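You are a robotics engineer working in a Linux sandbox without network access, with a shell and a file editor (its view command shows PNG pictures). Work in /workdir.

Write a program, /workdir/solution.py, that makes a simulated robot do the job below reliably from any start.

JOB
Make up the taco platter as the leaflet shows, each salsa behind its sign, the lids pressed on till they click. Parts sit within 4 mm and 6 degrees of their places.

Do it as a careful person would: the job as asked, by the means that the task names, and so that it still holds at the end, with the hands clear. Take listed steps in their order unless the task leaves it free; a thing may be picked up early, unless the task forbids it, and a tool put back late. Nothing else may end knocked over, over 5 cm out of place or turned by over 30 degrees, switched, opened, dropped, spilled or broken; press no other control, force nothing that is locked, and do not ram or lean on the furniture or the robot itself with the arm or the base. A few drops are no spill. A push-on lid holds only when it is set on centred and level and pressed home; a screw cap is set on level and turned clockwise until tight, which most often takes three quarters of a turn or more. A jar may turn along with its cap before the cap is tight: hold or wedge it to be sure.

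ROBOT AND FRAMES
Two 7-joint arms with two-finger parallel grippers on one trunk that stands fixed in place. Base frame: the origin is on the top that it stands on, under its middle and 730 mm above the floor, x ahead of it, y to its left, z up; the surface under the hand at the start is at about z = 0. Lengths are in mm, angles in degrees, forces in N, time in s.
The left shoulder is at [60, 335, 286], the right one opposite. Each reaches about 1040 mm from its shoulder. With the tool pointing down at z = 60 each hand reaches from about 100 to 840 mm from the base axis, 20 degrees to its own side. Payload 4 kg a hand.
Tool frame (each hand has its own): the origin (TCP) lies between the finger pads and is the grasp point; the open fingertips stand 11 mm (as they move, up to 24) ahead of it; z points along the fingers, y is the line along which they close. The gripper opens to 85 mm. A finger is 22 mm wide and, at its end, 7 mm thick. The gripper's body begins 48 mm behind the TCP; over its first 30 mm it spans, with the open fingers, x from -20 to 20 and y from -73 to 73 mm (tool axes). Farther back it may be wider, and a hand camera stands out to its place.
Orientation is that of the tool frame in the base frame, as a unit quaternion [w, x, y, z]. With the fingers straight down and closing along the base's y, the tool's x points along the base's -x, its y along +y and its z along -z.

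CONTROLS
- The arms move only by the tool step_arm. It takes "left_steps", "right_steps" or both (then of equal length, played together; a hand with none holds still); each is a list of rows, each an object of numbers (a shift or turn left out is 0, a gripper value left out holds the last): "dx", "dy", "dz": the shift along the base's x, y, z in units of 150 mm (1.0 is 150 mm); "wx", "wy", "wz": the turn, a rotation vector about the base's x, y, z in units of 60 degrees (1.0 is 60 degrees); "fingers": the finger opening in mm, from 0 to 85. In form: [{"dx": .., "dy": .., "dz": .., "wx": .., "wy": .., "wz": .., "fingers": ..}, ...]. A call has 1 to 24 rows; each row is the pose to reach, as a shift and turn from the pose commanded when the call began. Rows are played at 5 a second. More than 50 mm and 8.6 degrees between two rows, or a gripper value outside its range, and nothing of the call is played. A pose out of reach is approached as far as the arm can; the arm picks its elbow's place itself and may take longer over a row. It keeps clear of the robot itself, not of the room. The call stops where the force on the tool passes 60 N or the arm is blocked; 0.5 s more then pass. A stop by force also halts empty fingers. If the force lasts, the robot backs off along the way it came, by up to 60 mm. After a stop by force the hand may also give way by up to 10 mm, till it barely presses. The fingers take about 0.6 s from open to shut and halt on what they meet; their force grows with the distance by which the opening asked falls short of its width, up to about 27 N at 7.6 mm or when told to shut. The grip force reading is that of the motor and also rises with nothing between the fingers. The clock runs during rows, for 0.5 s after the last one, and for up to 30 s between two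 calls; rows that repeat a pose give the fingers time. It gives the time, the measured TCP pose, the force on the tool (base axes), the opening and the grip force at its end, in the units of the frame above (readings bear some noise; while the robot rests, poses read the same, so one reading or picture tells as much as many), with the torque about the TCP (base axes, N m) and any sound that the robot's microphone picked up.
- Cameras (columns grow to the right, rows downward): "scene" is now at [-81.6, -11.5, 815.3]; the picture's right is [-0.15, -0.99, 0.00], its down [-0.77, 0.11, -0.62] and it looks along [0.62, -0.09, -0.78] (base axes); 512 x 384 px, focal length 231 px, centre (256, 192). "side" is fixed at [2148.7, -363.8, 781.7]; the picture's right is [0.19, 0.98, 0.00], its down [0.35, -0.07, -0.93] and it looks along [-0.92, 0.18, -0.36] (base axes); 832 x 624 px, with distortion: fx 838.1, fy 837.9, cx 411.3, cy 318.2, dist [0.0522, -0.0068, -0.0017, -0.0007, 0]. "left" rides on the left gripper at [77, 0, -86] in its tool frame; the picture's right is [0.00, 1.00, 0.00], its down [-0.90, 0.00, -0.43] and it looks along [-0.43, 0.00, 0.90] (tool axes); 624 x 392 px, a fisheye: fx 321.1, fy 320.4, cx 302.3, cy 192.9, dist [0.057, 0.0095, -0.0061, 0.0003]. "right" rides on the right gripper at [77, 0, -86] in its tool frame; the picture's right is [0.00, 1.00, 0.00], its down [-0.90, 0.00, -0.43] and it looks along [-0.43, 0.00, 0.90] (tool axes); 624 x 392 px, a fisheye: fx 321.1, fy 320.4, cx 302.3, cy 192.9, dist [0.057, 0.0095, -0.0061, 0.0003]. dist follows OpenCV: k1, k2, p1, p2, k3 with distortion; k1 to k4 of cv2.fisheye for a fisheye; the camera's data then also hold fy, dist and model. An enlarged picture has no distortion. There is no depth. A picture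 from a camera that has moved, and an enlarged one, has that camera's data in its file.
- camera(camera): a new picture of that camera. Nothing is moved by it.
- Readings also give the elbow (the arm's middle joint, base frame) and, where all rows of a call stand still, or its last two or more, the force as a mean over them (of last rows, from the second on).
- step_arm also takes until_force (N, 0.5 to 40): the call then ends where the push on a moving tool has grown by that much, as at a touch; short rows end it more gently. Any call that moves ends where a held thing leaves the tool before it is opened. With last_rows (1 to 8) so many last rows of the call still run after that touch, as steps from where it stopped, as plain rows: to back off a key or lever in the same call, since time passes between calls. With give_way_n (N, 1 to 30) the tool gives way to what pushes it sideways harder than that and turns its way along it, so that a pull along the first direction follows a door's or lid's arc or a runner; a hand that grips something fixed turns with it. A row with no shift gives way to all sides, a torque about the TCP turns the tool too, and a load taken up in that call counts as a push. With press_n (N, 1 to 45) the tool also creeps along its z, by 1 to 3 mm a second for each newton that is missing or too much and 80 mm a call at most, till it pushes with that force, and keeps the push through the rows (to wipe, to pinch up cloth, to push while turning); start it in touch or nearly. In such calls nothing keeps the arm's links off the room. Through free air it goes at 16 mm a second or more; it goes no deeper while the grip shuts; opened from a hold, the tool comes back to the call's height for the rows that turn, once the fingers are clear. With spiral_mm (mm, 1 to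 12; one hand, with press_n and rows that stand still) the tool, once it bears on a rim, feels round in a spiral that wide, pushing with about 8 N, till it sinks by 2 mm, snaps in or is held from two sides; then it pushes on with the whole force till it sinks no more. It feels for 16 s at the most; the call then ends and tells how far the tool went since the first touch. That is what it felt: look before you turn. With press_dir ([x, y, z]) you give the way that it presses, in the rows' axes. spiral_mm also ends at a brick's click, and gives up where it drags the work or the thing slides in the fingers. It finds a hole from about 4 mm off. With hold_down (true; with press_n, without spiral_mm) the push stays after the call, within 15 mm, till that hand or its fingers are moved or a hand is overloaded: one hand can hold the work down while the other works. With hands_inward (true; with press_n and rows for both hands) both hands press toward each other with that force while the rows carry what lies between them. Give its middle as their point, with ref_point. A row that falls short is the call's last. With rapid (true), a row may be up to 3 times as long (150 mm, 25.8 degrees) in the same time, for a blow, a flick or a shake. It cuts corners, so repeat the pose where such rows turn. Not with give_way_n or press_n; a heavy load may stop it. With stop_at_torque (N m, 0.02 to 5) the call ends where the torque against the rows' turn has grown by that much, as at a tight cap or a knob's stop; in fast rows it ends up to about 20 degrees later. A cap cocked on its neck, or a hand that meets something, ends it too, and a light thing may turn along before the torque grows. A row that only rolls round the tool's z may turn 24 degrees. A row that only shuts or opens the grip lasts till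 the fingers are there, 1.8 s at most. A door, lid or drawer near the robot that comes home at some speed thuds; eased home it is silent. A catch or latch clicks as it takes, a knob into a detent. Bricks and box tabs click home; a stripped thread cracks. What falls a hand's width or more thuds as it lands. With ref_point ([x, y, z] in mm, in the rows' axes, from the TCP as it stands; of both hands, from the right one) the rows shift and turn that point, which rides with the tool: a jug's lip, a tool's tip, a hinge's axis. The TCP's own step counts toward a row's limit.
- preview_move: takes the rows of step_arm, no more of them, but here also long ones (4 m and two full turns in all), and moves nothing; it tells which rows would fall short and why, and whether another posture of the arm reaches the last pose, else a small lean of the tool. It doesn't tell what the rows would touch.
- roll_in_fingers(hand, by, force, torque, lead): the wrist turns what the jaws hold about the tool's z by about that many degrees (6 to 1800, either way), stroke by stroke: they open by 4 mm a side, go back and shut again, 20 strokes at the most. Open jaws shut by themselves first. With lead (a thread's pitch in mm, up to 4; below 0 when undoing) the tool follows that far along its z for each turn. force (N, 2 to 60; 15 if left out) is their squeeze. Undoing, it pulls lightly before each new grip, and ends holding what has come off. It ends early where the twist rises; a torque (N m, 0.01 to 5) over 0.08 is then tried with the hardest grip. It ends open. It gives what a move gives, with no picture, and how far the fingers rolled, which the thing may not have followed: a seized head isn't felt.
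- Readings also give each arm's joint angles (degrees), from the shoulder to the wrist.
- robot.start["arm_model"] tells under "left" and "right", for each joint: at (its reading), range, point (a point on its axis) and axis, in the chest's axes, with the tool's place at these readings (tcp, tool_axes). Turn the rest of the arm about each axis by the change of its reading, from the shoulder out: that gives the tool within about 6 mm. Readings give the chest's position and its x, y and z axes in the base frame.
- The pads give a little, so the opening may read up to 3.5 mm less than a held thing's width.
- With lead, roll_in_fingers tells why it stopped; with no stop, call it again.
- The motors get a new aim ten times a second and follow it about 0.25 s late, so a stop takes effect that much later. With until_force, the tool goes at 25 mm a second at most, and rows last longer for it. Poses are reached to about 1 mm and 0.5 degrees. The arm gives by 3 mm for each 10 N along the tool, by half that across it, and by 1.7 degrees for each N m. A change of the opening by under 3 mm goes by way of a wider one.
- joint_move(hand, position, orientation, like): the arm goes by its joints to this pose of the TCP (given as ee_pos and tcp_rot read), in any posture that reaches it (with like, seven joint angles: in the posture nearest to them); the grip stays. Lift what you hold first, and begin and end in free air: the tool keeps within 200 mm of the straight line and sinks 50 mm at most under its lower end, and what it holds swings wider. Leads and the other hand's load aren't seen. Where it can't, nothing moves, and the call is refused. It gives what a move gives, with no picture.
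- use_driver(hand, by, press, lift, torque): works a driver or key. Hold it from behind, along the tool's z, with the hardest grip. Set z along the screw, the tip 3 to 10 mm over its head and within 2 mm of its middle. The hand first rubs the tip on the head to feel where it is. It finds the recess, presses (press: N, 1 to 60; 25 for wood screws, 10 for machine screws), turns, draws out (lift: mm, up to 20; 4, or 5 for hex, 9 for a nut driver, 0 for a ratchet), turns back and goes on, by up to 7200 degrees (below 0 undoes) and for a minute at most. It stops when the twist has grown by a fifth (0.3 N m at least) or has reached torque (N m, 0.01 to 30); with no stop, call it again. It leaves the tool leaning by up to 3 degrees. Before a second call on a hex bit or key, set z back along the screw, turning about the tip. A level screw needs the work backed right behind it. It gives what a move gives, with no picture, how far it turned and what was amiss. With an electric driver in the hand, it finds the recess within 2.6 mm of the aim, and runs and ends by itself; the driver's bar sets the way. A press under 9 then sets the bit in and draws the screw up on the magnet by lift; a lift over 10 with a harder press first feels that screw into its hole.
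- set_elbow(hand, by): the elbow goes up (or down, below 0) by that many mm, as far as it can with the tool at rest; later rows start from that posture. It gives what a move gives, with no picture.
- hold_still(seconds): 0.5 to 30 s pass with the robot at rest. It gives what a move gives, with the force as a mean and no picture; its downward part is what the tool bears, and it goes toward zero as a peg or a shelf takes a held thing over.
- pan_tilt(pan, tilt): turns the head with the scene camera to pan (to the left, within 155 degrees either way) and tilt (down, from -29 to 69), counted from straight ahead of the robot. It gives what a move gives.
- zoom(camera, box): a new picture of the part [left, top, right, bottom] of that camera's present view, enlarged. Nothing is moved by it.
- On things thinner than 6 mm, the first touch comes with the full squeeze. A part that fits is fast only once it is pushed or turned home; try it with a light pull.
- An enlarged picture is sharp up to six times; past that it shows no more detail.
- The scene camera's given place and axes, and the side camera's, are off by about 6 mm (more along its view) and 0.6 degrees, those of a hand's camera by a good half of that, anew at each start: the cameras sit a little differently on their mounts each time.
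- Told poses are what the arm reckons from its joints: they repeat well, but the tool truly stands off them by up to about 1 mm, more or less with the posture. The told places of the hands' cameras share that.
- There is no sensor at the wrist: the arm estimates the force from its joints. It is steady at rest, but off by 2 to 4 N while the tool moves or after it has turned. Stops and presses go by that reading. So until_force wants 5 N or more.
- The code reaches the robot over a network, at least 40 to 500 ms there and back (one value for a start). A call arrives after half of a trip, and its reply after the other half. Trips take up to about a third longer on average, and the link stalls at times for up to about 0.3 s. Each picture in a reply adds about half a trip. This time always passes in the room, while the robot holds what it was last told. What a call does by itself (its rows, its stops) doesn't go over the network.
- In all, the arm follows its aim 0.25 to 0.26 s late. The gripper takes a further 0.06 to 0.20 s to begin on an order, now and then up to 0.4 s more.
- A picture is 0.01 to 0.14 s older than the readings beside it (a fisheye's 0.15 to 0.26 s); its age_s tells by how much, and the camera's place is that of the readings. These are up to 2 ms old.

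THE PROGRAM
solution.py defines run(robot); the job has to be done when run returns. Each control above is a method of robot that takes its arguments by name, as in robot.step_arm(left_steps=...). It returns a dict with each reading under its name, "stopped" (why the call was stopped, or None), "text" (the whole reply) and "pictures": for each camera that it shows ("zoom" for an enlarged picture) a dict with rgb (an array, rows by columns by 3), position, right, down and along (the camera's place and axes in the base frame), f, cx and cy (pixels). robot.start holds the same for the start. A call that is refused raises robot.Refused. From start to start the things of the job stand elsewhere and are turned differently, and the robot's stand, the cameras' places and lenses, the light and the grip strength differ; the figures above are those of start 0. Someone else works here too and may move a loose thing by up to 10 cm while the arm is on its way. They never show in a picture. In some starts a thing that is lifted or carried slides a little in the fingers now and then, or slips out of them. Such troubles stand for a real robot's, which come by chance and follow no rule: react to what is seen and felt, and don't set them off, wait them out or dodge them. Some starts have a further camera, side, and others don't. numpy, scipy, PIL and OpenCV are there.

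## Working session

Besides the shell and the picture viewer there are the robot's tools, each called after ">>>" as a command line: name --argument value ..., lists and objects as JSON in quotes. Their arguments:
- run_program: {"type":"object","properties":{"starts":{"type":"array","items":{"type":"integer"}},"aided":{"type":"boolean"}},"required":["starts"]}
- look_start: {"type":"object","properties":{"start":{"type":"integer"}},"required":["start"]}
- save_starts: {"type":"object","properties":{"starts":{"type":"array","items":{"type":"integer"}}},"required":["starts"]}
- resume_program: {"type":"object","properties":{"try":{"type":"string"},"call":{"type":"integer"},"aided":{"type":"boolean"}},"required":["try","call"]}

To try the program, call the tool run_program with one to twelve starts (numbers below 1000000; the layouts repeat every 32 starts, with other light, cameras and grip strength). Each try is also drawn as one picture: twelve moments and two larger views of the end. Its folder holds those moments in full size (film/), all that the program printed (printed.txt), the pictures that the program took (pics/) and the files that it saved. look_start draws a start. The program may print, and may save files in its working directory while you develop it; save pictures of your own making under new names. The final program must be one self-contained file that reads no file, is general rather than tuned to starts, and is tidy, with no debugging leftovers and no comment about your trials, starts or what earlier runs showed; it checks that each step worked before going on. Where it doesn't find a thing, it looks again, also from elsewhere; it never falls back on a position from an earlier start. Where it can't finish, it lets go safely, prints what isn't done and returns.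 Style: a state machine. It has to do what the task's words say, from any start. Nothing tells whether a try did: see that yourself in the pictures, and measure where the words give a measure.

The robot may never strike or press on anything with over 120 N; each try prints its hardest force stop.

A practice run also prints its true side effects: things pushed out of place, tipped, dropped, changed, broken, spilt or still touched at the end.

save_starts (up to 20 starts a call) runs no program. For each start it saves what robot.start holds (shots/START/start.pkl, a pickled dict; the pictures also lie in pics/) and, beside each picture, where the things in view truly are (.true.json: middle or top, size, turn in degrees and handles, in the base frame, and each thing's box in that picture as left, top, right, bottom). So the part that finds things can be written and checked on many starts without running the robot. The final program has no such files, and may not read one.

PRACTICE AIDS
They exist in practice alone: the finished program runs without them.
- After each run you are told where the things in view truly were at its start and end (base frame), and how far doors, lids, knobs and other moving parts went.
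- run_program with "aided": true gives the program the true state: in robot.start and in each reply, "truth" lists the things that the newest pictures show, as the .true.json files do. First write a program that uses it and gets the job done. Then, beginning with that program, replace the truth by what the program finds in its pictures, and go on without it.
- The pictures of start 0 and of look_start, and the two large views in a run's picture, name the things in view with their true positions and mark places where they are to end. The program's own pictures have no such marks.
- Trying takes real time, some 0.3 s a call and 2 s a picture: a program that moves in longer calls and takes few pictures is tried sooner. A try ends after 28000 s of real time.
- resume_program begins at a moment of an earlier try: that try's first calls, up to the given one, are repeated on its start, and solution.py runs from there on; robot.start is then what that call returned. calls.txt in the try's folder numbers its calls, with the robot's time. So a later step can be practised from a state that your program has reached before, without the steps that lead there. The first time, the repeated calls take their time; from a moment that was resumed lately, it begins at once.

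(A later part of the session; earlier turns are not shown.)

```bash
cd /workdir; cat src/c_parts.py src/d_arm.py
```

```text
# ---------------------------------------------------------------- the parts of the kit

MAT_TOP, BOARD_TOP = 12.0, 28.0
SALSAS = ("red", "green", "orange", "white")
STATIONS = (-111.0, -37.0, 37.0, 111.0)
RACK_AT, RAIL_AT = (-48.0, -42.0), (52.0, 0.0)
RACK_PINS, RAIL_PINS, PIN_HEIGHT = 113.0, 150.0, 16.0
VALLEYS = (-66.5, 0.0, 66.5)
RINGS = ((-80.0, 128.0), (-18.0, 128.0))
SLOT_X, SLOT_HEIGHT = 99.0, 11.0
LID_SEAT = 33.0

BRIGHT, DARK = np.full(3, 1 / 3), np.full(3, -1 / 3)
TINTS = {"red": (1, -0.6, -0.4), "green": (0, 1, -1), "orange": (0.8, 0, -0.8), "white": BRIGHT}


def box_corners(x, y, z):
    return np.array([[a, b, c] for a in x for b in y for c in z], float)


def drum_corners(profile, centre=(0, 0, 0)):
    return np.vstack([spokes(16) * radius * 1.01 + height * Z + centre for radius, height in profile])


def disc_points(radius, height):
    return np.vstack([spokes(12) * radius, spokes(6) * radius / 2]) + height * Z


def board_outline():
    """The origin is the middle of the board's top; x runs toward the sign slots."""
    shape = Outline()
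    steel, wood = (-0.5, 0, 1), (1, 0, -1)
    for x, y in RINGS:
        shape.circle((x, y, 7), 25.0, 36, tint=steel)
        shape.circle((x, y, 7), 20.2, 36, inward=(1, 0), tint=steel)
    for (x, y), half in ((RACK_AT, RACK_PINS), (RAIL_AT, RAIL_PINS)):
        for side in (-1, 1):
            shape.circle((x, y + side * half, PIN_HEIGHT), 2.46, 20, tint=Z)
    for side in (-1, 1):
        shape.line((side * 109.6, -165, -2.2), (side * 109.6, 165, -2.2), 30, 0.2 * Z - side * X, inward=-side * X, tint=wood)
        shape.line((-105, side * 169.6, -2.2), (105, side * 169.6, -2.2), 24, 0.2 * Z - side * Y, inward=-side * Y, tint=wood)
        for y in STATIONS:
            x = SLOT_X + side * 2.27
            shape.line((x, y - 25, SLOT_HEIGHT), (x, y + 25, SLOT_HEIGHT), 12, inward=side * X, tint=X)
            x = SLOT_X + side * 6.13
            shape.line((x, y - 25, SLOT_HEIGHT), (x, y + 25, SLOT_HEIGHT), 8, side * X, inward=-side * X, tint=X)
            end = y + side * 26.3
            shape.line((SLOT_X - 1.8, end, SLOT_HEIGHT), (SLOT_X + 1.8, end, SLOT_HEIGHT), 4, inward=side * Y, tint=X)
    for y in STATIONS:
        shape.solid(box_corners((SLOT_X - 6, SLOT_X + 6), (y - 30, y + 30), (0, SLOT_HEIGHT - 0.5)))
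    return shape


def leaflet_outline():
    """The origin is the middle of the card's lower edge; x is the way that it faces, z runs up it."""
    shape = Outline()
    for side in (-1, 1):
        shape.line((0, side * 210, 5), (0, side * 210, 290), 24, X, inward=-side * Y, tint=BRIGHT)
    shape.line((0, -205, 0), (0, 205, 0), 36, X, inward=Z, tint=BRIGHT)
    (y0, y1), (z0, z1) = PLAN_VIEW
    for y, side in ((y0, 1), (y1, -1)):
        shape.line((0, y, z0), (0, y, z1), 12, X, inward=side * Y, tint=DARK)
    for z, side in ((z0, 1), (z1, -1)):
        shape.line((0, y0, z), (0, y1, z), 16, X, inward=side * Z, tint=DARK)
    return shape


# The leaflet's drawing "from above": its extent in y and z, and the middles of its four cups.
PLAN_VIEW = ((47.0, 153.5), (11.5, 80.0))
DRAWN_CUPS = [(0.0, 100.2 + 0.313 * y, 29.5) for y in STATIONS]
LEAFLET_LEAN = 30.0


class Kind:
    """What all things of one kind share. The origin is the middle of the underside.

    They are gripped along their y, `width` across, with the pads about one of `grip_at` and the
    fingertips down to `floor`; `squeeze` is how much less than that width the fingers are asked for.
    A turn by `period` about their own axis leaves them looking the same. `sway` is how far they
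    stray in a seat: three shifts and three turns along their own axes.
    """
    name, colour, round, soft, period = "", None, False, True, 180.0
    width, grip_at, floor, squeeze = 0.0, (), 0.0, 10.0
    most_lean, least_support, sway = 30.0, 0.45, (3, 3, 0.5, 0.3, 0.3, 3)

    def __init__(self):
        self.outline = Outline()
        self.hulls = self.build(self.outline)
        self.planes = [hull_planes(hull) for hull in self.hulls]
        self.corners = np.vstack(self.hulls)
        self.middle = (self.corners.min(0) + self.corners.max(0)) / 2
        self.radius = float(np.linalg.norm(self.corners - self.middle, axis=1).max())
        self.height = float(self.corners[:, 2].max())
        self.title = f"{self.colour} {self.name}" if self.colour else self.name

    def build(self, shape):
        """Fills in the outline and returns the corners of the convex pieces."""
        raise NotImplementedError

    def gripped(self, opening):
        """The outline between fingers at an opening."""
        return self.outline.squashed(min(1.0, opening / self.width) if self.soft else 1.0)

    def tilts(self):
        """The ways in which it may rest, apart from turns about the vertical."""
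        return [np.eye(3)]

    def spins(self):
        return np.arange(0, 360, 15 if self.round else self.period)

    def turned_like(self, pose, other):
        """Of the poses that look the same, the one nearest to another."""
        relative = inverse(pose) @ other
        angle = azimuth((turn_between(relative[:3, 2], Z) @ relative[:3, :3])[:, 0])
        return pose @ spin(angle if self.round else self.period * np.round(angle / self.period))

    def attitudes(self, tilt, step=None):
        """Its poses all round the vertical when it rests at the origin with a tilt."""
        upright = tilt[2, 2] > 0.999
        step = step or (15.0 if self.round else min(6.0, np.degrees(6.0 / self.radius)))
        found = []
        for yaw in [0.0] if upright and self.round else np.arange(0, 180 if upright else 360, step):
            rotation = turn(Z, yaw) @ tilt
            middle = rotation @ self.middle
            found.append(frame((-middle[0], -middle[1], -(self.corners @ rotation[2]).min()), rotation))
        return found


class Rack(Kind):
    name, width, grip_at, floor = "rack", 34.0, ((0, -33.2, 18), (0, 33.2, 18)), 8.0
    soft, most_lean, least_support = False, 18.0, 0.35

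    def build(self, shape):
        hulls = [box_corners((-40, 40), (-123, 123), (0, 3))]
        for side in (-1, 1):
            shape.line((side * 39.8, -123, 2.8), (side * 39.8, 123, 2.8), 40, Z, side * X)
            shape.line((-40, side * 123, 2.8), (40, side * 123, 2.8), 14, Z, side * Y)
            shape.circle((0, side * RACK_PINS, 2.8), 5.0, 20, inward=(1, 0), tint=BRIGHT)
            for tops, feet in (((21.7, 44.6), (14.5, 52.0)), ((88.4, 102.1), (80.8, 102.6))):
                section = [(side * y, z) for ys, z in ((tops, 30.6), (feet, 2.8)) for y in ys]
                hulls.append(np.array([(x, y, z) for x in (-39.2, 39.2) for y, z in section]))
                shape.solid(hulls[-1])
                for top, foot, way in zip(tops, feet, (-side, side)):
                    flank = unit((0, way * 28, abs(top - foot)))
                    shape.line((-39, side * top, 30.6), (39, side * top, 30.6), 10, Z, flank)
                    shape.line((-39, side * foot, 2.8), (39, side * foot, 2.8), 10, flank)
                    for end in (-1, 1):
                        shape.line((end * 39.2, side * top, 30.6), (end * 39.2, side * foot, 2.8), 3, end * X, flank)
                for end in (-1, 1):
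                    shape.line((end * 39.2, side * tops[0], 30.6), (end * 39.2, side * tops[1], 30.6), 4, Z, end * X)
                shape.patch([(x, side * np.mean(tops), 31) for x in (-25, 0, 25)], Z, "pale")
        return hulls


class Rail(Kind):
    name, width, grip_at, floor = "rail", 26.0, ((0, 0, 10),), 3.0
    soft, most_lean = False, 22.0

    def build(self, shape):
        for side in (-1, 1):
            shape.line((side * 29.9, -162, 14.2), (side * 29.9, 162, 14.2), 44, Z, inward=-side * X, tint=DARK)
            shape.line((-30, side * 162, 14.2), (30, side * 162, 14.2), 12, Z, inward=-side * Y, tint=DARK)
            shape.line((side * 29.9, -162, 0), (side * 29.9, 162, 0), 44, side * X, inward=Z, tint=DARK)
            shape.circle((0, side * RAIL_PINS, 14.2), 4.65, 16, inward=(1, 0), tint=BRIGHT)
            shape.patch([(x, side * y, 14) for x in (-20, 20) for y in (0, 74, 140)], Z, "black")
        for y in STATIONS:
            shape.circle((0, y, 14.2), 24.6, 32)
        return [box_corners((-30, 30), (-162, 162), (0, 14))]


class Taco(Kind):
    name, width, grip_at, floor, squeeze = "taco", 44.0, ((0, 0, 47),), 33.0, 6.0
    most_lean, least_support, sway = 20.0, 0.4, (3, 2, 0.7, 3, 1, 3)

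    def build(self, shape):
        angles = np.radians(np.linspace(10, 170, 36))
        x, z = 59.6 * np.cos(angles), 4.1 + 47.1 * np.sin(angles) ** 1.21
        half, rim = 11.4 + 0.21 * z, unit(np.column_stack([x / 60, 0 * x, z / 45 + 0.3]))
        hull = [box_corners((-61.5, 61.5), (-11.4, 11.4), (0,))]
        for side in (-1, 1):
            wall = unit((0, side, -0.21))
            outer, inner = (np.column_stack([x, side * (half - inset), z]) for inset in (0, 2.1))
            shape.add(outer, np.gradient(outer, axis=0), rim, wall, inward=-side * Y - 0.5 * rim, tint=(0.5, 0.5, 0))
            shape.add(inner, np.gradient(inner, axis=0), rim, inward=side * Y, tint=(0.5, 0.5, 0))
            shape.line((side * 61.8, -9, 2.3), (side * 61.8, 9, 2.3), 6, unit((side, 0, 0.6)), inward=-side * X, tint=(0.5, 0.5, 0))
            shape.line((-58, side * 11.6, 1), (58, side * 11.6, 1), 20, unit((0, side, -0.5)), inward=Z, tint=(1, 0, -1))
            shape.patch(outer[6:-6:3] - side * Y, Z, "shell")
            shape.patch([(a, side * (11.4 + 0.21 * c), c) for a in (-30, -15, 0, 15, 30) for c in (15, 24, 33)], wall, "shell")
            hull.append(outer[::5])
        shape.solid([(0.85 * a, side * (8 + 0.18 * c), 0.85 * c) for a, c in zip(x[::5], z[::5]) for side in (-1, 1)])
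        shape.patch([(a, b, 38) for a in (-30, -15, 0, 15, 30) for b in (-5, 5)], Z, "filling")
        return [np.vstack(hull + [[(0, -22, 51), (0, 22, 51)]])]

    def tilts(self):
        return [np.eye(3), turn(X, 78)]


class Lime(Kind):
    name, round, width, grip_at, floor = "lime", True, 46.0, ((0, 0, 21),), 10.0
    sway = (2, 2, 0.7, 5, 5, 3)

    def build(self, shape):
        shape.circle((0, 0, 24.2), 21.5, 40, tint=(0.5, 0, 0.5))
        shape.circle((0, 0, 24.2), 18.8, 40, inward=(1, 0), tint=Z)
        shape.circle((0, 0, 24.0), 22.95, 40, Z, tint=(0, 1, -1))
        shape.patch(disc_points(14, 24), Z, "lime")
        return [drum_corners([(6, 0), (17, 7), (22, 16), (23, 24)])]

    def tilts(self):
        return [np.eye(3), turn(X, 38)]


class Cup(Kind):
    name, round, width, grip_at, floor = "cup", True, 54.0, ((0, 0, 39),), 23.0
    most_lean, least_support = 48.0, 0.4

    def __init__(self, colour):
        self.colour = colour
        super().__init__()

    def build(self, shape):
        tint = TINTS[self.colour]
        out = spokes(64)
        shape.circle((0, 0, 32.5), 25.7, 64, Z, (-1, 0.4), (-1, -0.5), tint=tint, rule=BOTH)
        shape.add(25.7 * out + 32.5 * Z, np.cross(Z, out), out - 0.4 * Z, 1.4 * Z - out, rule=BOTH)
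        shape.circle((0, 0, 32.5), 25.7, 64, 0 * Z, (1, -1.4), (-1, -0.5), tint=tint)
        shape.circle((0, 0, 42.1), 26.5, 32, Z, (1, 0), faint=90)
        shape.circle((0, 0, 0), 21.8, 28, 0 * Z, (1, -0.1), (-1, 1), tint=tint, faint=50)
        shape.lathe([(21.8 + z / 8, z) for z in range(0, 33, 4)], tint=tint, faint=50)
        shape.patch(disc_points(19, 32.5), Z, self.colour)
        for out in spokes(12):
            shape.patch([23 * out + 10 * Z, 24 * out + 22 * Z], out - 0.8 * Z, self.colour)
        return [drum_corners([(22, 0), (27, 42)])]

    def tilts(self):
        return [np.eye(3), turn(X, 83)]


class Lid(Kind):
    name, round, width, grip_at, floor = "lid", True, 58.0, ((0, 0, 10),), 1.5
    most_lean, least_support = 36.0, 0.55

    def build(self, shape):
        shape.circle((0, 0, 11.8), 24.9, 48, inward=(1, 0), tint=BRIGHT)
        shape.circle((0, 0, 11.4), 29.0, 48, tint=BRIGHT)
        shape.patch(spokes(20) * 26.7 + 11.8 * Z, Z, "white")
        return [drum_corners([(29, 0), (29, 12)])]


class Sign(Kind):
    name, width, grip_at, floor = "sign", 50.0, ((0, 0, 35),), 21.0
    most_lean, sway = 42.0, (0.4, 1.5, 0.3, 0.3, 8, 0.8)

    def __init__(self, colour):
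        self.colour = colour
        super().__init__()

    def build(self, shape):
        """The outline leaves out the foot, which a holder or a slot hides."""
        tint = TINTS[self.colour]
        for side in (-1, 1):
            x, face = side * 1.5, side * X
            shape.line((x, -25, 44), (x, 25, 44), 20, Z, face, inward=-face - 0.5 * Z, tint=tint)
            for end in (-1, 1):
                shape.line((x, end * 25, 16), (x, end * 25, 44), 10, face, end * Y, inward=-end * Y, tint=tint)
            shape.line((-1.5, side * 25, 44), (1.5, side * 25, 44), 4, inward=-side * Y, tint=tint)
        shape.patch([(0, y, z) for y in range(-20, 21, 8) for z in (39, 43.5)], 0 * Z, self.colour)
        return [box_corners((-1.5, 1.5), (-25, 25), (0, 44))]

    def gripped(self, opening):
        """The silhouette with the foot; the pads cover a sliver of the upper sides."""
        shape, tint = Outline(), 0.0 if self.colour == "white" else TINTS[self.colour]
        for side in (-1, 1):
            x, face = side * 1.5, side * X
            shape.line((x, -23, 44), (x, 23, 44), 16, Z, face - 0.03 * Z, inward=-face - 0.5 * Z, tint=tint, rule=ONE)
            shape.line((x, -24, 0), (x, 24, 0), 16, face + 0.05 * Z, inward=Z - 0.5 * face, tint=tint)
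            shape.line((-1.5, side * 24.6, 44), (1.5, side * 24.6, 44), 3, inward=-side * Y, tint=TINTS[self.colour])
            for end in (-1, 1):
                for half, low, high in ((25, 0, 18), (24.6, 26, 44)):
                    shape.line((x, end * half, low), (x, end * half, high), 8, face, inward=-end * Y, tint=TINTS[self.colour])
        return shape


class Fallen(Kind):
    """A thing on its side, as it is gripped from above to be moved. `own` is its proper frame in this one."""
    period, most_lean = 360.0, 20.0

    def __init__(self, proper, own, rest, width, grip_at, floor):
        self.proper, self.own, self.rest, self.width, self.grip_at, self.floor = proper, own, rest, width, grip_at, floor
        for name in ("name", "colour", "soft", "squeeze", "least_support"):
            setattr(self, name, getattr(proper, name))
        super().__init__()

    def build(self, shape):
        hulls = self.proper.build(shape)
        shape.move(self.own)
        return [carry(self.own, hull) for hull in hulls]

    def tilts(self):
        return [self.rest]


BOARD, LEAFLET = board_outline(), leaflet_outline()
RACK, RAIL, TACO, LIME, LID = Rack(), Rail(), Taco(), Lime(), Lid()
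CUPS = {colour: Cup(colour) for colour in SALSAS}
SIGNS = {colour: Sign(colour) for colour in SALSAS}
FALLEN = {TACO: Fallen(TACO, frame((0, 25.5, 22), turn(X, 90)), turn(X, -12), 51.0, ((0, 0, 36),), 19.0)}
FALLEN.update({cup: Fallen(cup, frame((-21, 0, 27), turn(Y, 90)), turn(Y, -7), 52.0, ((0, 0, 31),), 15.0) for cup in CUPS.values()})


# ---------------------------------------------------------------- arms and hand cameras

UPPER_ARM, FOREARM, WRIST_TO_TCP = 420.8, 314.4, 309.5
DOWN = np.diag([1.0, -1.0, -1.0])
ROW_UNITS = np.array([150.0] * 3 + [60.0] * 3)


class Setback(Exception):
    """A step did not go as planned; the robot is safe and may try again."""


def tip_depth(opening):
    """How far the fingertips stand ahead of the TCP at an opening."""
    return 11.0 + np.sqrt(57.5 ** 2 - (opening / 2 - 5.5) ** 2) - 44.0


def aimed(yaw, lean=0.0):
    """The tool pointing down with its camera toward `yaw`, its fingers leaning that way by `lean`."""
    return turn(Z, yaw) @ turn(Y, -lean) @ DOWN


def lean_and_yaw(rotation):
    """Splits a tool's rotation into a lean (a rotation vector in the yawed frame) and a yaw."""
    lean = turn_between(-Z, rotation[:, 2])
    yaw = azimuth(lean.T @ rotation[:, 0])
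    return rotation_vector(lean) @ turn(Z, yaw), yaw


def gripper_hulls(opening, margin):
    """The corners of the gripper's convex pieces in the tool frame; sections list (y, z, half of x)."""
    tip, y = tip_depth(opening), opening / 2
    pad = [(y, tip, 11), (y + 7.5, tip, 11), (y + 14, tip - 20, 11), (y + 15, tip - 38, 14), (y, tip - 38, 11)]
    inner = [(y + 2, tip - 38, 19), (y + 16, tip - 36, 19), (20, -68, 19), (6, -68, 19)]
    outer = [(y + 12, tip - 38, 14), (y + 30, tip - 47, 14), (71, -66, 14), (40, -70, 14)]
    palm = [(0, -50, 20), (30, -58, 20), (45, -75, 30), (0, -66, 36), (0, -75, 36)]
    hulls = [np.array([(end * half, side * a, b) for a, b, half in section for end in (-1, 1)])
             for side in (-1, 1) for section in (pad, inner, outer, palm)]
    return [hull + margin * np.sign(hull - hull.mean(0)) for hull in hulls]


def gripper_balls(opening):
    """Balls (x, y, z, radius) in the tool frame that stand for the fingers, hand, camera and wrist."""
    tip = tip_depth(opening)
    section = [(1, 1, 1), (6.5, 1, 1), (4, 9, 4), (5, 16, 4), (9, 24, 5), (9, 33, 6), (22, 50, 8)]
    balls = [(x * (11 - radius + 4 * (back > 30)), side * (opening / 2 + y), tip - back, radius)
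             for y, back, radius in section for x in (-1, 0, 1) for side in (-1, 1)]
    balls += [(0, y, z, 20) for y in (-53, -20, 20, 53) for z in (-68, -90)]
    balls += [(0, 0, z, 46) for z in (-112, -150, -190, -230, -270, -310)]
    balls += [(x, y, -104, 20) for x in (50, 82) for y in (-28, 0, 28)]
    return np.array(balls, float)


class Rig:
    """The robot with its latest readings, and the sounds heard since they were last cleared."""

    def __init__(self, robot):
        self.robot = robot
        self.readings, self.sounds = dict(robot.start), ""
        self.hands = {side: Hand(self, side) for side in ("left", "right")}

    def call(self, control, **arguments):
        try:
            reply = getattr(self.robot, control)(**arguments)
        except self.robot.Refused as refusal:
            raise Setback(f"{control} was refused: {refusal}") from refusal
        self.readings.update(reply)
        self.sounds += str(reply.get("heard") or "")
        return reply


class Hand:
    """One arm with its gripper and its camera."""

    def __init__(self, rig, side):
        self.rig, self.side = rig, side
        self.outward = 1.0 if side == "left" else -1.0
        start = rig.robot.start
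        self.shoulder = np.array(start["chest position"]) + start["arm_model"][side]["point"][1]
        self.lens = Shot(start["pictures"][side])
        self.camera_in_tool = inverse(self.tool) @ self.lens.told
        self.mount = np.eye(4)
        self.gains = np.ones(3)
        self.aim = self.tool

    def reading(self, name):
        return self.rig.readings[f"{self.side}_{name}"]

    @property
    def tool(self):
        w, x, y, z = self.reading("tcp_rot")
        return frame(self.reading("ee_pos"), Rotation.from_quat([x, y, z, w]).as_matrix())

    @property
    def opening(self):
        return float(self.reading("width"))

    @property
    def force(self):
        return np.array(self.reading("wrist_force"), float)

    # -- posture

    def joints_at(self, tool):
        """The elbow and the wrist for a tool pose, with the elbow as high as it goes."""
        wrist = tool[:3, 3] - WRIST_TO_TCP * tool[:3, 2]
        line = wrist - self.shoulder
        span = np.clip(np.linalg.norm(line), 120.0, UPPER_ARM + FOREARM - 0.1)
        along = (UPPER_ARM ** 2 - FOREARM ** 2 + span ** 2) / (2 * span)
        up = unit(Z - unit(line) * unit(line)[2])
        return self.shoulder + unit(line) * along + up * np.sqrt(max(UPPER_ARM ** 2 - along ** 2, 0)), wrist

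    def bearing(self, tool):
        return azimuth(tool[:3, 3] - WRIST_TO_TCP * tool[:3, 2] - self.shoulder)

    def twist(self, tool):
        """The tool's yaw from the way that the arm points; the last joint ends near 180 either way."""
        return wrapped(lean_and_yaw(tool[:3, :3])[1] - self.bearing(tool))

    def strain(self, tool):
        """Zero for an easy posture, above 1 for one that the arm cannot be trusted to take."""
        elbow, wrist = self.joints_at(tool)
        span = np.linalg.norm(wrist - self.shoulder)
        bend = angle_between(wrist - elbow, tool[:3, 2])
        across = -self.outward * (0.4 * tool[1, 3] + 0.6 * wrist[1])
        return max(0.0, (span - 672) / 42, (335 - span) / 62, (bend - 98) / 14, (abs(self.twist(tool)) - 125) / 43,
                   (across - 140) / 70)

    def arm_balls(self, tool):
        elbow, wrist = self.joints_at(tool)
        links = [np.linspace(self.shoulder, elbow, 5)[2:], np.linspace(elbow, wrist, 7)[1:]]
        return np.column_stack([np.vstack(links), np.full(9, 58.0)])

    def slope(self, tool):
        """How far the upper arm leans forward; near zero, the shoulder's two upright joints wind against each other."""
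        upper = self.joints_at(tool)[0] - self.shoulder
        return float(np.degrees(np.arctan2(upper @ heading(self.bearing(tool)), upper[2])))

    @property
    def wound(self):
        joints = self.reading("joint angles")
        return abs(joints[2]) > 62 or abs(joints[4]) > 100

    def lift_elbow(self):
        if np.linalg.norm(self.joints_at(self.tool)[0] - self.reading("elbow")) > 65:
            self.rig.call("set_elbow", hand=self.side, by=150)
            self.aim = self.tool

    def raised(self, bearing, reach):
        """The tool as it is turned now, high over the bench with the wrist at a bearing and a reach from the shoulder."""
        rotation = turn(Z, bearing - self.bearing(self.tool)) @ self.tool[:3, :3]
        position = self.shoulder + reach * heading(bearing) + WRIST_TO_TCP * rotation[:, 2]
        return frame((*position[:2], 370.0), rotation)

    def unwind(self, goal):
        """Goes by the joints to a pose, into the plain posture there."""
        like = [-self.outward * self.bearing(goal), self.slope(goal), 0, 95, 0, 70, -self.outward * self.twist(goal)]
        x, y, z, w = Rotation.from_matrix(goal[:3, :3]).as_quat()
        self.rig.call("joint_move", hand=self.side, position=[float(v) for v in goal[:3, 3]],
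                      orientation=[float(v) for v in (w, x, y, z)], like=[float(v) for v in like])
        self.aim = self.tool

    # -- moving

    def between(self, start, goal, pace=40.0, swing=7.5, twist=None):
        """Poses from after `start` to `goal`; the yaw goes the way round that the last joint allows."""
        (lean_a, yaw_a), (lean_b, yaw_b) = lean_and_yaw(start[:3, :3]), lean_and_yaw(goal[:3, :3])
        twist = self.twist(start) if twist is None else twist
        yaw = self.twist(goal) - twist + wrapped(self.bearing(goal) - self.bearing(start))
        if abs(wrapped(yaw_b - yaw_a)) < 6:
            yaw = wrapped(yaw_b - yaw_a)
        shift = goal[:3, 3] - start[:3, 3]
        count = int(max(np.linalg.norm(shift) / pace, (abs(yaw) + np.linalg.norm(lean_b - lean_a)) / swing)) + 1
        return [frame(start[:3, 3] + t * shift, turn(Z, yaw_a + t * yaw) @ turn(lean_a + t * (lean_b - lean_a), 1.0) @ DOWN)
                for t in np.arange(1, count + 1) / count]

    def through(self, waypoints, pace=40.0):
        """Poses from where the tool is, through the waypoints."""
        poses = [self.tool]
        joint = -self.outward * self.reading("joint angles")[6]
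        twist = joint + wrapped(self.twist(self.tool) - joint)
        for goal in waypoints:
            start = poses[-1]
            poses += [start] * (len(poses) > 1) + self.between(start, goal, pace, twist=twist)
            same_yaw = abs(wrapped(self.twist(goal) - twist)) < 6
            twist = twist + wrapped(self.twist(goal) - twist) if same_yaw else self.twist(goal)
        return poses[1:]

    def play(self, poses, fingers=None, rest=1, **options):
        """Plays poses as rows; returns the last reply, which tells of any stop.

        Rows count from the commanded pose, which `aim` follows. The arm settles up to 1 mm off
        that pose by chance, so the measured pose only draws `aim` a little toward itself.
        """
        poses = list(poses) + [poses[-1]] * rest
        while poses:
            batch, poses = poses[:22], poses[22:]
            rows = [dict(zip(("dx", "dy", "dz", "wx", "wy", "wz"), map(float, step_between(self.aim, pose) / ROW_UNITS)))
                    for pose in batch]
            if fingers is not None:
                rows = [dict(row, fingers=float(np.clip(fingers, 0, 85))) for row in rows]
            reply = self.rig.call("step_arm", **{f"{self.side}_steps": rows}, **options)
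            miss = step_between(batch[-1], self.tool)
            if reply["stopped"] or np.abs(miss).max() > 6:
                self.aim = self.tool
                break
            self.aim = stepped(batch[-1], 0.3 * miss)
        return reply

    def run(self, poses, fingers=None):
        stopped = self.play(poses, fingers)["stopped"]
        if stopped:
            raise Setback(f"the {self.side} arm was stopped ({stopped})")
        self.confirm(poses[-1])

    def move(self, *waypoints, fingers=None, pace=40.0):
        self.run(self.through(waypoints, pace), fingers)

    def confirm(self, goal):
        if np.abs(step_between(goal, self.tool)).max() > 6:
            raise Setback(f"the {self.side} arm fell short")

    def trim(self, goal, within=0.5):
        """Repeats a move until the tool has settled close to the pose."""
        for _ in range(3):
            miss = step_between(goal, self.tool)
            if np.abs(miss[:2]).max() < within and abs(miss[2]) < 1.5 * within and np.abs(miss[3:]).max() < 0.6 * within:
                break
            self.move(goal)

    def feel(self, force, *legs):
        """Goes gently by (pose, pace) legs; returns whether something was met on the way."""
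        poses = [self.tool]
        for goal, pace in legs:
            poses += self.between(poses[-1], goal, pace)
        met = self.play(poses[1:], until_force=force)["stopped"]
        if not met:
            self.confirm(poses[-1])
        return bool(met)

    def set_fingers(self, opening):
        return self.play([self.aim], opening, rest=0)

    # -- seeing

    def viewpoint(self, target, distance, yaw, lean=0.0, above=9.0):
        """The tool pose from which the camera sees a point `above` degrees over the picture's middle."""
        rotation = aimed(yaw, lean)
        sight = self.camera_in_tool[:3, :3] @ turn(X, above) @ Z
        return frame(target - rotation @ (self.camera_in_tool[:3, 3] + distance * sight), rotation)

    def look(self, points=None):
        """A picture: enlarged to hold the points, or the camera's whole view."""
        if points is None:
            picture = self.rig.call("camera", camera=self.side)["pictures"][self.side]
        else:
            pixels = self.lens.pixels(carry(inverse(self.tool @ self.camera_in_tool @ self.mount), points))
            low = np.clip(pixels.min(0) - 3, 0, self.lens.size - 40)
            high = np.clip(pixels.max(0) + 3, low + 40, self.lens.size)
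            picture = self.rig.call("zoom", camera=self.side, box=[int(v) for v in np.r_[low, high]])["pictures"]["zoom"]
        shot = Shot(picture, self.mount, self.gains)
        shot.tool = shot.told @ inverse(self.camera_in_tool)
        shot.blinds = [hull_planes(carry(shot.tool, hull)) for hull in gripper_hulls(self.opening + 3.4, 1.2)]
        return shot
```

```bash
cd /workdir; cat src/e_world.py src/f_survey.py
```

```text
# ---------------------------------------------------------------- the bench and what is on it

# Extents about the board's middle: (x from, x to), (y from, y to).
BENCH = ((-430.0, 160.0), (-575.0, 548.0))
MAT = ((-240.0, 130.0), (-470.0, 465.0))
COUNTER_Y, COUNTER_TOP = 564.0, 175.0
AREAS = [(x, y) for y in (-370.0, 0.0, 360.0) for x in (-250.0, 10.0)]
AREA_HALF = np.array([175.0, 215.0])
REACHES = (6, 5, 4, 3, 2, 1.5, 1, 1)


class Solid:
    """A convex obstacle. `slack` is how much nearer than usual the fingers may come to it."""

    def __init__(self, planes, corners, slack=0.0):
        self.planes, self.slack = planes, slack
        self.low, self.high = corners.min(0), corners.max(0)

    @classmethod
    def around(cls, corners, slack=0.0):
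        return cls(hull_planes(corners), corners, slack)


def clearance(solids, balls, enough=40.0):
    """The smallest gap between the balls (x, y, z, radius) and the solids, up to `enough`."""
    least = enough
    for solid in solids:
        outside = np.maximum(solid.low - balls[:, :3], balls[:, :3] - solid.high).max(1) - balls[:, 3]
        near = outside < least - solid.slack
        if near.any():
            gaps = (balls[near, :3] @ solid.planes[:, :3].T + solid.planes[:, 3]).max(1) - balls[near, 3]
            least = min(least, float(np.maximum(gaps, outside[near]).min()) + solid.slack)
    return least


def carry_balls(matrix, balls):
    return np.column_stack([carry(matrix, balls[:, :3]), balls[:, 3]])


class Thing:
    """A loose part: where it was last seen, where it was last set down, and the place that it fills."""

    def __init__(self, kind, pose):
        self.kind, self.pose = kind, pose
        self.seat = self.place = None

    @property
    def middle(self):
        return carry(self.pose, self.kind.middle)

    @property
    def tilt(self):
        return angle_between(self.pose[:3, 2], Z)

    @property
    def foot(self):
        return float(carry(self.pose, self.kind.corners)[:, 2].min())

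    def fall(self):
        """Takes a thing that lies on its side as one of the fallen kind."""
        fallen = FALLEN[self.kind]
        poses = [self.pose @ spin(degrees) @ inverse(fallen.own) for degrees in self.kind.spins()]
        self.kind, self.pose, self.seat = fallen, max(poses, key=lambda pose: pose[2, 2]), None

    def restore(self):
        if isinstance(self.kind, Fallen):
            self.kind, self.pose, self.seat = self.kind.proper, self.pose @ self.kind.own, None

    def surroundings(self, margin):
        corners = carry(self.pose, self.kind.corners)
        return np.vstack([corners + margin * way for way in (X, -X, Y, -Y)])

    def solids(self):
        moved = inverse(self.pose)
        return [Solid(planes @ moved, carry(self.pose, hull)) for planes, hull in zip(self.kind.planes, self.kind.hulls)]


class World:
    """What is known of the bench, and the ways through the air above it."""

    def __init__(self, board):
        self.board = board
        self.leaflet = None
        self.things = []
        self.doubts = []

    def forget(self, thing):
        """Strikes a thing off, and remembers that it could not be taken where it seemed to be."""
        if thing in self.things:
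            self.things.remove(thing)
            self.doubts.append(thing.middle)

    def on_board(self, x, y, z=0.0):
        return self.board @ frame((x, y, z))

    def on_bench(self, x, y, height=0.0):
        return carry(self.board, (x, y, height - BOARD_TOP))

    def level_under(self, point):
        x, y, _ = carry(inverse(self.board), point)
        if abs(x) < 110 and abs(y) < 170:
            return BOARD_TOP
        return MAT_TOP if MAT[0][0] < x < MAT[0][1] and MAT[1][0] < y < MAT[1][1] else 0.0

    def fixtures(self):
        def block(x, y, z, slack=0.0):
            return Solid.around(carry(self.board, box_corners(x, y, np.array(z) - BOARD_TOP)), slack)

        solids = [block((-900, BENCH[0][1]), BENCH[1], (-40, 0), 3.0),
                  block(*MAT, (-40, MAT_TOP), 3.0),
                  block((-110, 110), (-170, 170), (-40, BOARD_TOP), 3.0),
                  block((SLOT_X - 6.5, SLOT_X + 6.5), (-142, 142), (0, BOARD_TOP + SLOT_HEIGHT)),
                  block((-1200, 900), (-900, BENCH[1][0]), (-40, 1500), -4.0),
                  block((-1200, 260), (COUNTER_Y, 1200), (-40, COUNTER_TOP), -4.0),
                  block((-1200, 260), (COUNTER_Y + 45, 1200), (-40, COUNTER_TOP + 100), -4.0)]
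        if self.leaflet is None:
            solids.append(block((-520, -300), (-330, 330), (0, 265)))
        else:
            card = carry(self.leaflet, box_corners((0,), (-212, 212), (0, 300)))
            solids.append(Solid.around(np.vstack([card, card * (1, 1, 0) - (0, 0, 5)]), -4.0))
        return solids

    def solids(self, *ignored):
        return self.fixtures() + [solid for thing in self.things if thing not in ignored for solid in thing.solids()]

    def vacant(self, thing, solids):
        """Whether a thing would lie on the bench with its core clear of the solids."""
        x, y, _ = carry(inverse(self.board), thing.middle)
        low = max(thing.foot, self.level_under(thing.middle)) + 8
        core = np.array([(*thing.middle[:2], z, 0.0) for z in (low, max(low, thing.middle[2]))])
        return BENCH[0][0] < x < BENCH[0][1] and BENCH[1][0] < y < BENCH[1][1] and clearance(solids, core) > 1

    def masked(self, shot, *ignored):
        """The shot with the known things, apart from the ignored ones, as blinds."""
        shot = copy.copy(shot)
        shot.blinds = shot.blinds + [solid.planes for thing in self.things if thing not in ignored for solid in thing.solids()]
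        return shot

    def travel(self, hand, goal, fingers=None, load=None, ignored=()):
        """Takes the tool to a pose, with the elbow up and the joints unwound for a long way."""
        hand.lift_elbow()
        if hand.wound and np.linalg.norm(goal[:2, 3] - hand.tool[:2, 3]) > 130:
            bearing = -hand.outward * np.clip(-hand.outward * hand.bearing(hand.tool), 10, 40)
            self.glide(hand, hand.raised(bearing, 345), fingers, load, ignored)
            hand.lift_elbow()
            for inward, reach in ((15, 420), (25, 460), (5, 440), (35, 400)):
                with contextlib.suppress(Setback):
                    if hand.wound:
                        hand.unwind(hand.raised(-hand.outward * inward, reach))
        self.glide(hand, goal, fingers, load, ignored)
        hand.lift_elbow()

    def glide(self, hand, goal, fingers, load, ignored):
        """Takes the tool to a pose by the lowest clear way. `load` is points held, in the tool frame."""
        start, solids = hand.tool, self.solids(*ignored)
        body = np.vstack([gripper_balls(opening) for opening in {hand.opening, hand.opening if fingers is None else fingers}])
        if load is not None:
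            body = np.vstack([body, np.column_stack([load, np.zeros(len(load))])])

        def room(poses):
            return clearance(solids, np.vstack([part for pose in poses for part in (carry_balls(pose, body), hand.arm_balls(pose))]))

        if room([goal]) < -5:
            raise Setback(f"no room for the {hand.side} hand")
        wanted = min(10.0, room([start]) - 1, room([goal]) - 1)
        limit = max(1.0, hand.strain(start), hand.strain(goal)) + 0.1
        x, y, _ = carry(inverse(self.board), (start[:3, 3] + goal[:3, 3]) / 2)
        open_air = self.on_bench(np.clip(x, -140, -40), np.clip(y, -400, 400), min(start[2, 3], goal[2, 3]))
        detours = [[], [frame(start[:3, 3], goal[:3, :3])], [frame(goal[:3, 3], start[:3, :3])],
                   [frame(open_air, start[:3, :3]), frame(open_air, goal[:3, :3])]]
        best = (-np.inf, None)
        for lift, detour in sorted(itertools.product((0, 15, 30, 50, 75, 105, 140, 190, 260), range(4)),
                                   key=lambda option: option[0] + 35 * option[1]):
            level = min(start[2, 3], goal[2, 3]) + lift
            way = [shifted(pose, max(level - pose[2, 3], 0) * Z) for pose in [start] + detours[detour] + [goal]] + [goal]
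            way = [pose for before, pose in zip([start] + way, way) if not np.allclose(before, pose, atol=1e-3)] or [goal]
            poses = hand.through(way, 20.0)
            merit = room(poses) - 40 * max(0.0, max(hand.strain(pose) for pose in poses) - limit)
            best = max(best, (merit, way), key=lambda option: option[0])
            if merit >= wanted:
                break
        if room(hand.through(best[1], 20.0)) < min(wanted, 0.0) - 2:
            raise Setback(f"no clear way for the {hand.side} hand")
        hand.move(*best[1], fingers=fingers)

    def vantage(self, hand, target, distance, yaws=None, leans=(-12, 0, 12, 24, 36), above=9.0):
        """The handiest clear tool pose from which the camera sees a point."""
        solids, body = self.solids(), gripper_balls(85.0)
        now = lean_and_yaw(hand.tool[:3, :3])[1]
        yaws = now + np.arange(-180, 180, 20) if yaws is None else yaws

        def cost(option):
            pose, lean = option
            turning = abs(hand.twist(pose) - hand.twist(hand.tool))
            room = clearance(solids, np.vstack([carry_balls(pose, body), hand.arm_balls(pose)]))
            return (100 * max(0.0, hand.strain(pose) - 0.6) + 2 * max(0.0, 25 - room) + 0.1 * turning + 0.1 * abs(lean)
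                    + 0.3 * max(0.0, 14 - hand.slope(pose)))

        return min(((hand.viewpoint(target, distance, yaw, lean, above), lean) for yaw in yaws for lean in leans), key=cost)[0]


def find_board(shots):
    """The board's rough pose: the best fit of its rectangle to the wood colour in a picture."""
    cell, best = 4.0, (0.0, None)
    x, y = np.meshgrid(np.arange(200, 1000, cell), np.arange(-600, 600, cell), indexing="ij")
    for shot in shots:
        pixels = shot.project(np.stack([x, y, np.full_like(x, BOARD_TOP)], -1))
        rgb, seen = shot.sample(pixels, 0.7), shot.holds(pixels)
        grey = np.median(rgb[seen], axis=0)
        wood = np.float32(has_colour(rgb / grey * 128, "wood") & seen)
        for yaw in np.arange(-20, 21, 2.0):
            grid = np.stack(np.meshgrid(*[np.arange(-60, 61) * cell] * 2, indexing="ij"), -1)
            outside = (np.abs(grid @ turn(Z, yaw)[:2, :2]) - (110, 170)).max(-1)
            kernel = np.float32((outside <= 0) * 1.0 - (outside > 0) * (outside < 30))
            score = cv2.filter2D(wood, -1, kernel / (outside <= 0).sum(), borderType=cv2.BORDER_CONSTANT)
            at = np.unravel_index(np.argmax(score), score.shape)
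            if score[at] > best[0]:
                best = (score[at], frame((x[at], y[at], BOARD_TOP), turn(Z, yaw)))
    return best[1] if best[0] > 0.45 else None


def balance(shot, world):
    """Colour gains that make the mat around the board a middle grey."""
    ring = [world.on_bench(-130, y, MAT_TOP) for y in range(-200, 201, 25)]
    ring += [world.on_bench(x, y, MAT_TOP) for x in range(-110, 111, 20) for y in (-195, 190)]
    ring = np.array(ring)[unblocked(shot, np.array(ring))]
    return np.median(shot.sample(shot.project(ring), 1.5), axis=0) if len(ring) > 8 else None


def judge(kind, shots, pose):
    """How well the pictures bear out a thing at a pose; above zero it counts as seen."""
    edges, count = edge_support(kind.outline, shots, pose)
    if count < 24:
        return -1.0
    return edges - kind.least_support - 1.5 * max(0.0, 0.7 - colour_support(kind.outline, shots, pose))


def settle(kind, shots, start, world):
    """Fits a thing that rests somewhere, preferring it level on the bench. Returns its merit and its pose."""
    free = fit(kind.outline, shots, start, (8, 8, 6, 10, 10, 6), REACHES)
    tilt, nearest = angle_between(free[:3, 2], Z), min((0.0, MAT_TOP, BOARD_TOP), key=lambda z: abs(z - free[2, 3]))
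    options = [(judge(kind, shots, free) - (0.14 if tilt < 7 and abs(free[2, 3] - nearest) < 7 else 0.04), free)]
    if tilt < 25:
        top = carry(free, kind.height * Z)
        sight, expected = top - shots[-1].camera[:3, 3], world.level_under(top)
        for level in {expected, nearest}:
            foot = top + sight * (level + kind.height - top[2]) / sight[2] - kind.height * Z
            if abs(level - free[2, 3]) < 18:
                pose = frame(foot, turn_between(free[:3, 2], Z) @ free[:3, :3])
                pose = fit(kind.outline, shots, pose, (8, 8, 0.5, 0.3, 0.3, 6), REACHES[2:])
                options.append((judge(kind, shots, pose) - 0.02 * (level != expected), pose))
    return max(options, key=lambda option: option[0])


def detect(kind, plans, world, count, solids):
    """The likeliest things of a kind that the plans show clear of the solids, as (merit, pose)."""
    found = []
    for tilt in kind.tilts():
        searches = [plan.search(kind.outline, kind.attitudes(tilt), min(0.6 * kind.radius, 25)) for plan in plans]
        starts = ((shot, start) for _, shot, start in heapq.merge(*searches, key=lambda option: -option[0])
                  if world.vacant(Thing(kind, start), solids))
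        found += [settle(kind, [shot], start, world) for shot, start in itertools.islice(starts, 2 * count + 2)]
    found = [(merit, pose) for merit, pose in found if merit > 0 and -12 < Thing(kind, pose).foot < 90]
    return sorted(found, key=lambda option: -option[0])


def measure(thing, shots, world):
    """Finds a thing anew close to where it is thought to be; the last picture has to show it. Returns the merit."""
    kind, shots = thing.kind, [world.masked(shot, thing) for shot in shots]
    options = [settle(kind, shots, thing.pose, world)]
    if thing.seat is not None:
        pose = fit(kind.outline, shots, thing.seat, kind.sway, (8,) + REACHES, thing.seat[:3, :3])
        options.append((judge(kind, shots, pose) + 0.1, pose))
    if max(merit for merit, _ in options) < 0.2:
        plan = Plan(shots[-1], thing.middle, kind.radius + 35, thing.foot)
        options += [settle(kind, shots, pose, world) for _, pose in detect(kind, [plan], world, 1, [])[:3]]
    merit, pose = max(options, key=lambda option: option[0])
    if min(merit, judge(kind, shots[-1:], pose) + 0.05) < 0:
        raise Setback(f"the {kind.title} is not seen where it was")
    thing.pose = kind.turned_like(pose, thing.pose)
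    return merit


def find_leaflet(shot, world):
    """The leaflet's pose and its order of salsas, or None where they cannot be made out."""
    def posed(x, y, yaw):
        return frame(world.on_bench(x, y, 3.0), world.board[:3, :3] @ turn(Z, yaw) @ turn(Y, -LEAFLET_LEAN))

    grey = cv2.GaussianBlur(shot.rgb.mean(2), (0, 0), 2.0)
    offsets = LEAFLET.inward * np.sign(LEAFLET.tint[:, :1]) * 7.0
    shifts = np.array([(x, y, 0) for x in np.arange(-420, -200, 7.0) for y in np.arange(-200, 201, 7.0)])
    options = []
    for yaw in np.arange(-30, 31, 3.0):
        light, dark = (shot.project(carry(posed(0, 0, yaw), LEAFLET.point + way * offsets)
                                    + (shifts @ world.board[:3, :3].T)[:, None]).astype(np.float32) for way in (1, -1))
        step = cv2.remap(grey, light, None, cv2.INTER_LINEAR) - cv2.remap(grey, dark, None, cv2.INTER_LINEAR)
        score = (np.clip(step, -40, 40) * (shot.holds(light) & shot.holds(dark))).mean(1)
        options.append((score.max(), yaw, shifts[np.argmax(score)]))
    for _, yaw, shift in sorted(options, key=lambda option: -option[0])[:3]:
        pose = fit(LEAFLET, [shot], posed(shift[0], shift[1], yaw), (15, 15, 2, 0.3, 1, 5), (14, 10, 7, 5, 3, 2, 2))
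        cups = carry(pose, DRAWN_CUPS)
        if edge_support(LEAFLET, [shot], pose)[0] < 0.4 or not unblocked(shot, cups).all():
            continue
        colours = shot.sample(shot.project(cups), 1.5)
        colours /= colours.sum(1, keepdims=True)
        inks = np.array([(0.52, 0.26, 0.22), (0.33, 0.44, 0.23), (0.48, 0.34, 0.18), (0.34, 0.34, 0.32)])
        gaps = np.linalg.norm(colours[:, None] - inks, axis=2)
        places, salsas = linear_sum_assignment(gaps)
        if gaps[places, salsas].max() < 0.11:
            return pose, [SALSAS[k] for k in salsas]
    return None


# ---------------------------------------------------------------- getting to know the bench

KIT = [(RACK, 1), (RAIL, 1), (TACO, 3), (LIME, 2), (LID, 4)] + [(kind, 1) for kind in (*CUPS.values(), *SIGNS.values())]
SURVEY_YAWS = ((-20, 0, 20), (-80, -60, 60, 80), (-130, -110, 110, 130))


class Scout:
    """Moves the hand cameras about to calibrate them and to find things."""

    def __init__(self, rig):
        self.rig = rig
        self.world = None
        self.order = None
        self.working = None
        self.calibrated = []

    def find_bench(self):
        shot = Shot(self.rig.robot.start["pictures"]["scene"])
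        for hand in self.rig.hands.values():
            hand.move(shifted(hand.tool, max(0.0, 335 - hand.tool[2, 3]) * Z), fingers=85)
        board = find_board([shot])
        for pan in (0, 20, -20):
            if board is None:
                self.rig.call("pan_tilt", pan=pan, tilt=50)
                shots = [Shot(self.rig.call("camera", camera="scene")["pictures"]["scene"])]
                board = find_board(shots + [hand.look() for hand in self.rig.hands.values()])
        if board is None:
            raise Setback("the serving board is not in sight")
        self.world = World(board)

    def park(self, hand):
        self.world.travel(hand, frame((470, hand.outward * 372, 335), aimed(0.0)), fingers=85)

    def back_off(self):
        """Takes the working hand up out of trouble and parks it."""
        hand = self.working
        hand.play(hand.through([shifted(hand.tool, np.clip(260 - hand.tool[2, 3], 1, 80) * Z)], 20.0))
        self.park(hand)

    def engage(self, hand):
        """Makes room for a hand by parking the other."""
        if self.working is not hand:
            self.park(next(other for other in self.rig.hands.values() if other is not hand))
            self.working = hand

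    def calibrate(self, hand):
        """Finds how the camera truly sits on the hand, from views of the board all round."""
        self.engage(hand)
        world, out, shots = self.world, hand.outward, []
        for x, y, yaw, lean in ((-120, 150, -135, 0), (-70, -10, -75, 0), (-140, -40, -10, 18), (-90, 190, 55, 0)):
            pose = frame(world.on_bench(x, out * y, 245), aimed(out * yaw, lean))
            while hand.strain(pose) > 0.5 and np.linalg.norm(pose[:2, 3] - hand.shoulder[:2]) > 450:
                pose = shifted(pose, -10 * heading(hand.bearing(pose)))
            world.travel(hand, pose, fingers=85)
            shots.append(hand.look(carry(world.board, box_corners((-115, 115), (-175, 175), (0,)))))
        greys = [grey for grey in (balance(shot, world) for shot in shots) if grey is not None]
        if greys:
            hand.gains = hand.gains * 128 / np.median(greys, axis=0)
        for shot in shots:
            plan = Plan(shot, world.board[:3, 3], 220.0, BOARD_TOP)
            yaw = azimuth(world.board[:3, 0])
            for _, _, start in itertools.islice(plan.search(BOARD, [spin(yaw + k) for k in range(-4, 5)], 30), 1):
                board = fit(BOARD, shots, start, (8, 8, 0.1, 0.02, 0.02, 2), (8, 6, 5, 4, 3, 2, 2, 1.2, 1, 0.8),
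                            mount_spread=(3, 3, 3, 0.4, 0.4, 0.4))
                if edge_support(BOARD, shots, board)[0] > 0.55:
                    world.board = frame(np.r_[board[:2, 3], BOARD_TOP], turn(Z, azimuth(board[:3, 0])))
                    self.calibrated.append(hand)
                    return
                hand.mount[:] = np.eye(4)
        raise Setback(f"the {hand.side} camera could not make out the board")

    def read_leaflet(self, hand):
        self.engage(hand)
        for x, y in ((-160, 0), (-130, 70), (-130, -70), (-100, 0)):
            self.world.travel(hand, frame(self.world.on_bench(x, y, 250), aimed(0.0, -8.0)), fingers=85)
            found = find_leaflet(hand.look(), self.world)
            if found:
                self.world.leaflet, self.order = found
                return
        raise Setback("the leaflet could not be read")

    def view_area(self, centre, half, distance, yaws=None):
        hand = self.rig.hands["left" if centre[1] > self.world.board[1, 3] else "right"]
        self.engage(hand)
        self.world.travel(hand, self.world.vantage(hand, centre, distance, yaws), fingers=85)
        return hand.look(centre + box_corners((-half[0], half[0]), (-half[1], half[1]), (0,)))

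    def missing(self, kind):
        return dict(KIT)[kind] - sum(thing.kind is kind for thing in self.world.things)

    def enter(self, plans, witnesses=()):
        """Adds the missing things that the plans show, and that the witnesses' pictures bear out."""
        world = self.world
        for kind in [kind for kind, _ in KIT if self.missing(kind)]:
            found = detect(kind, plans, world, self.missing(kind), world.solids())
            if witnesses:
                found = [settle(kind, [world.masked(shot) for shot in witnesses], pose, world) for _, pose in found[:4]]
            things = [(merit, Thing(kind, kind.turned_like(pose, world.board))) for merit, pose in found if merit > 0]
            looks = self.missing(kind) + 2
            for merit, thing in sorted(things, key=lambda option: self.doubt(option[1]) - option[0]):
                if self.missing(kind) and world.vacant(thing, world.solids()):
                    sure = merit - self.doubt(thing) > 0.2
                    looks -= not sure
                    if sure or looks >= 0 and self.confirm(thing):
                        world.things.append(thing)

    def confirm(self, thing):
        """Whether a closer look bears out a thing that was seen only faintly."""
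        try:
            shot = self.view_area(thing.middle, np.full(2, thing.kind.radius + 25), 215 + 0.6 * thing.kind.radius)
            if measure(thing, [shot], self.world) > 0.12:
                return True
        except Setback as setback:
            print(f"Second look: {setback}.")
        self.world.doubts.append(thing.middle)
        return False

    def doubt(self, thing):
        return 0.15 * sum(np.linalg.norm(thing.middle - point) < 30 for point in self.world.doubts)

    def take_stock(self, yaws, areas=AREAS):
        """Looks over the bench for whatever is missing."""
        centres = [self.world.on_bench(x, y, MAT_TOP) for x, y in areas]
        shots = [self.view_area(centre, AREA_HALF, 400.0, yaws) for centre in centres]
        self.enter([Plan(shot, centre, AREA_HALF + 60, MAT_TOP / 2) for shot, centre in zip(shots, centres)])

    def look_round(self, point):
        """Looks from two sides for whatever is missing near a point, on the bench or on top of other things."""
        centre, half = np.r_[point[:2], MAT_TOP], np.full(2, 165.0)
        shots = [self.view_area(centre, half, 330.0)]
        yaw = lean_and_yaw(shots[0].tool[:3, :3])[1]
        shots.append(self.view_area(centre, half, 330.0, yaw + np.array([-100, -80, -60, 60, 80, 100])))
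        self.enter([Plan(shot, centre, half + 40, level) for shot in shots for level in (6.0, 34.0, 62.0)], shots)

    def clutter(self, side):
        """Points, as balls, where the mat on one side of the board does not look bare."""
        centre, half = self.world.on_bench(-60, side * 240, MAT_TOP), np.array([200.0, 250.0])
        plan = Plan(self.view_area(centre, half, 430.0, (-20, 0, 20)), centre, half, MAT_TOP)
        rough = (plan.strength((0, 0, 0)).max(0) > 0.45) | (plan.pooled(~plan.seen) > 0)
        rough[[0, -1]] = rough[:, [0, -1]] = True
        points = plan.low + np.argwhere(rough) * plan.CELL
        return np.column_stack([points, np.full(len(points), MAT_TOP + 18), np.zeros(len(points))])
```

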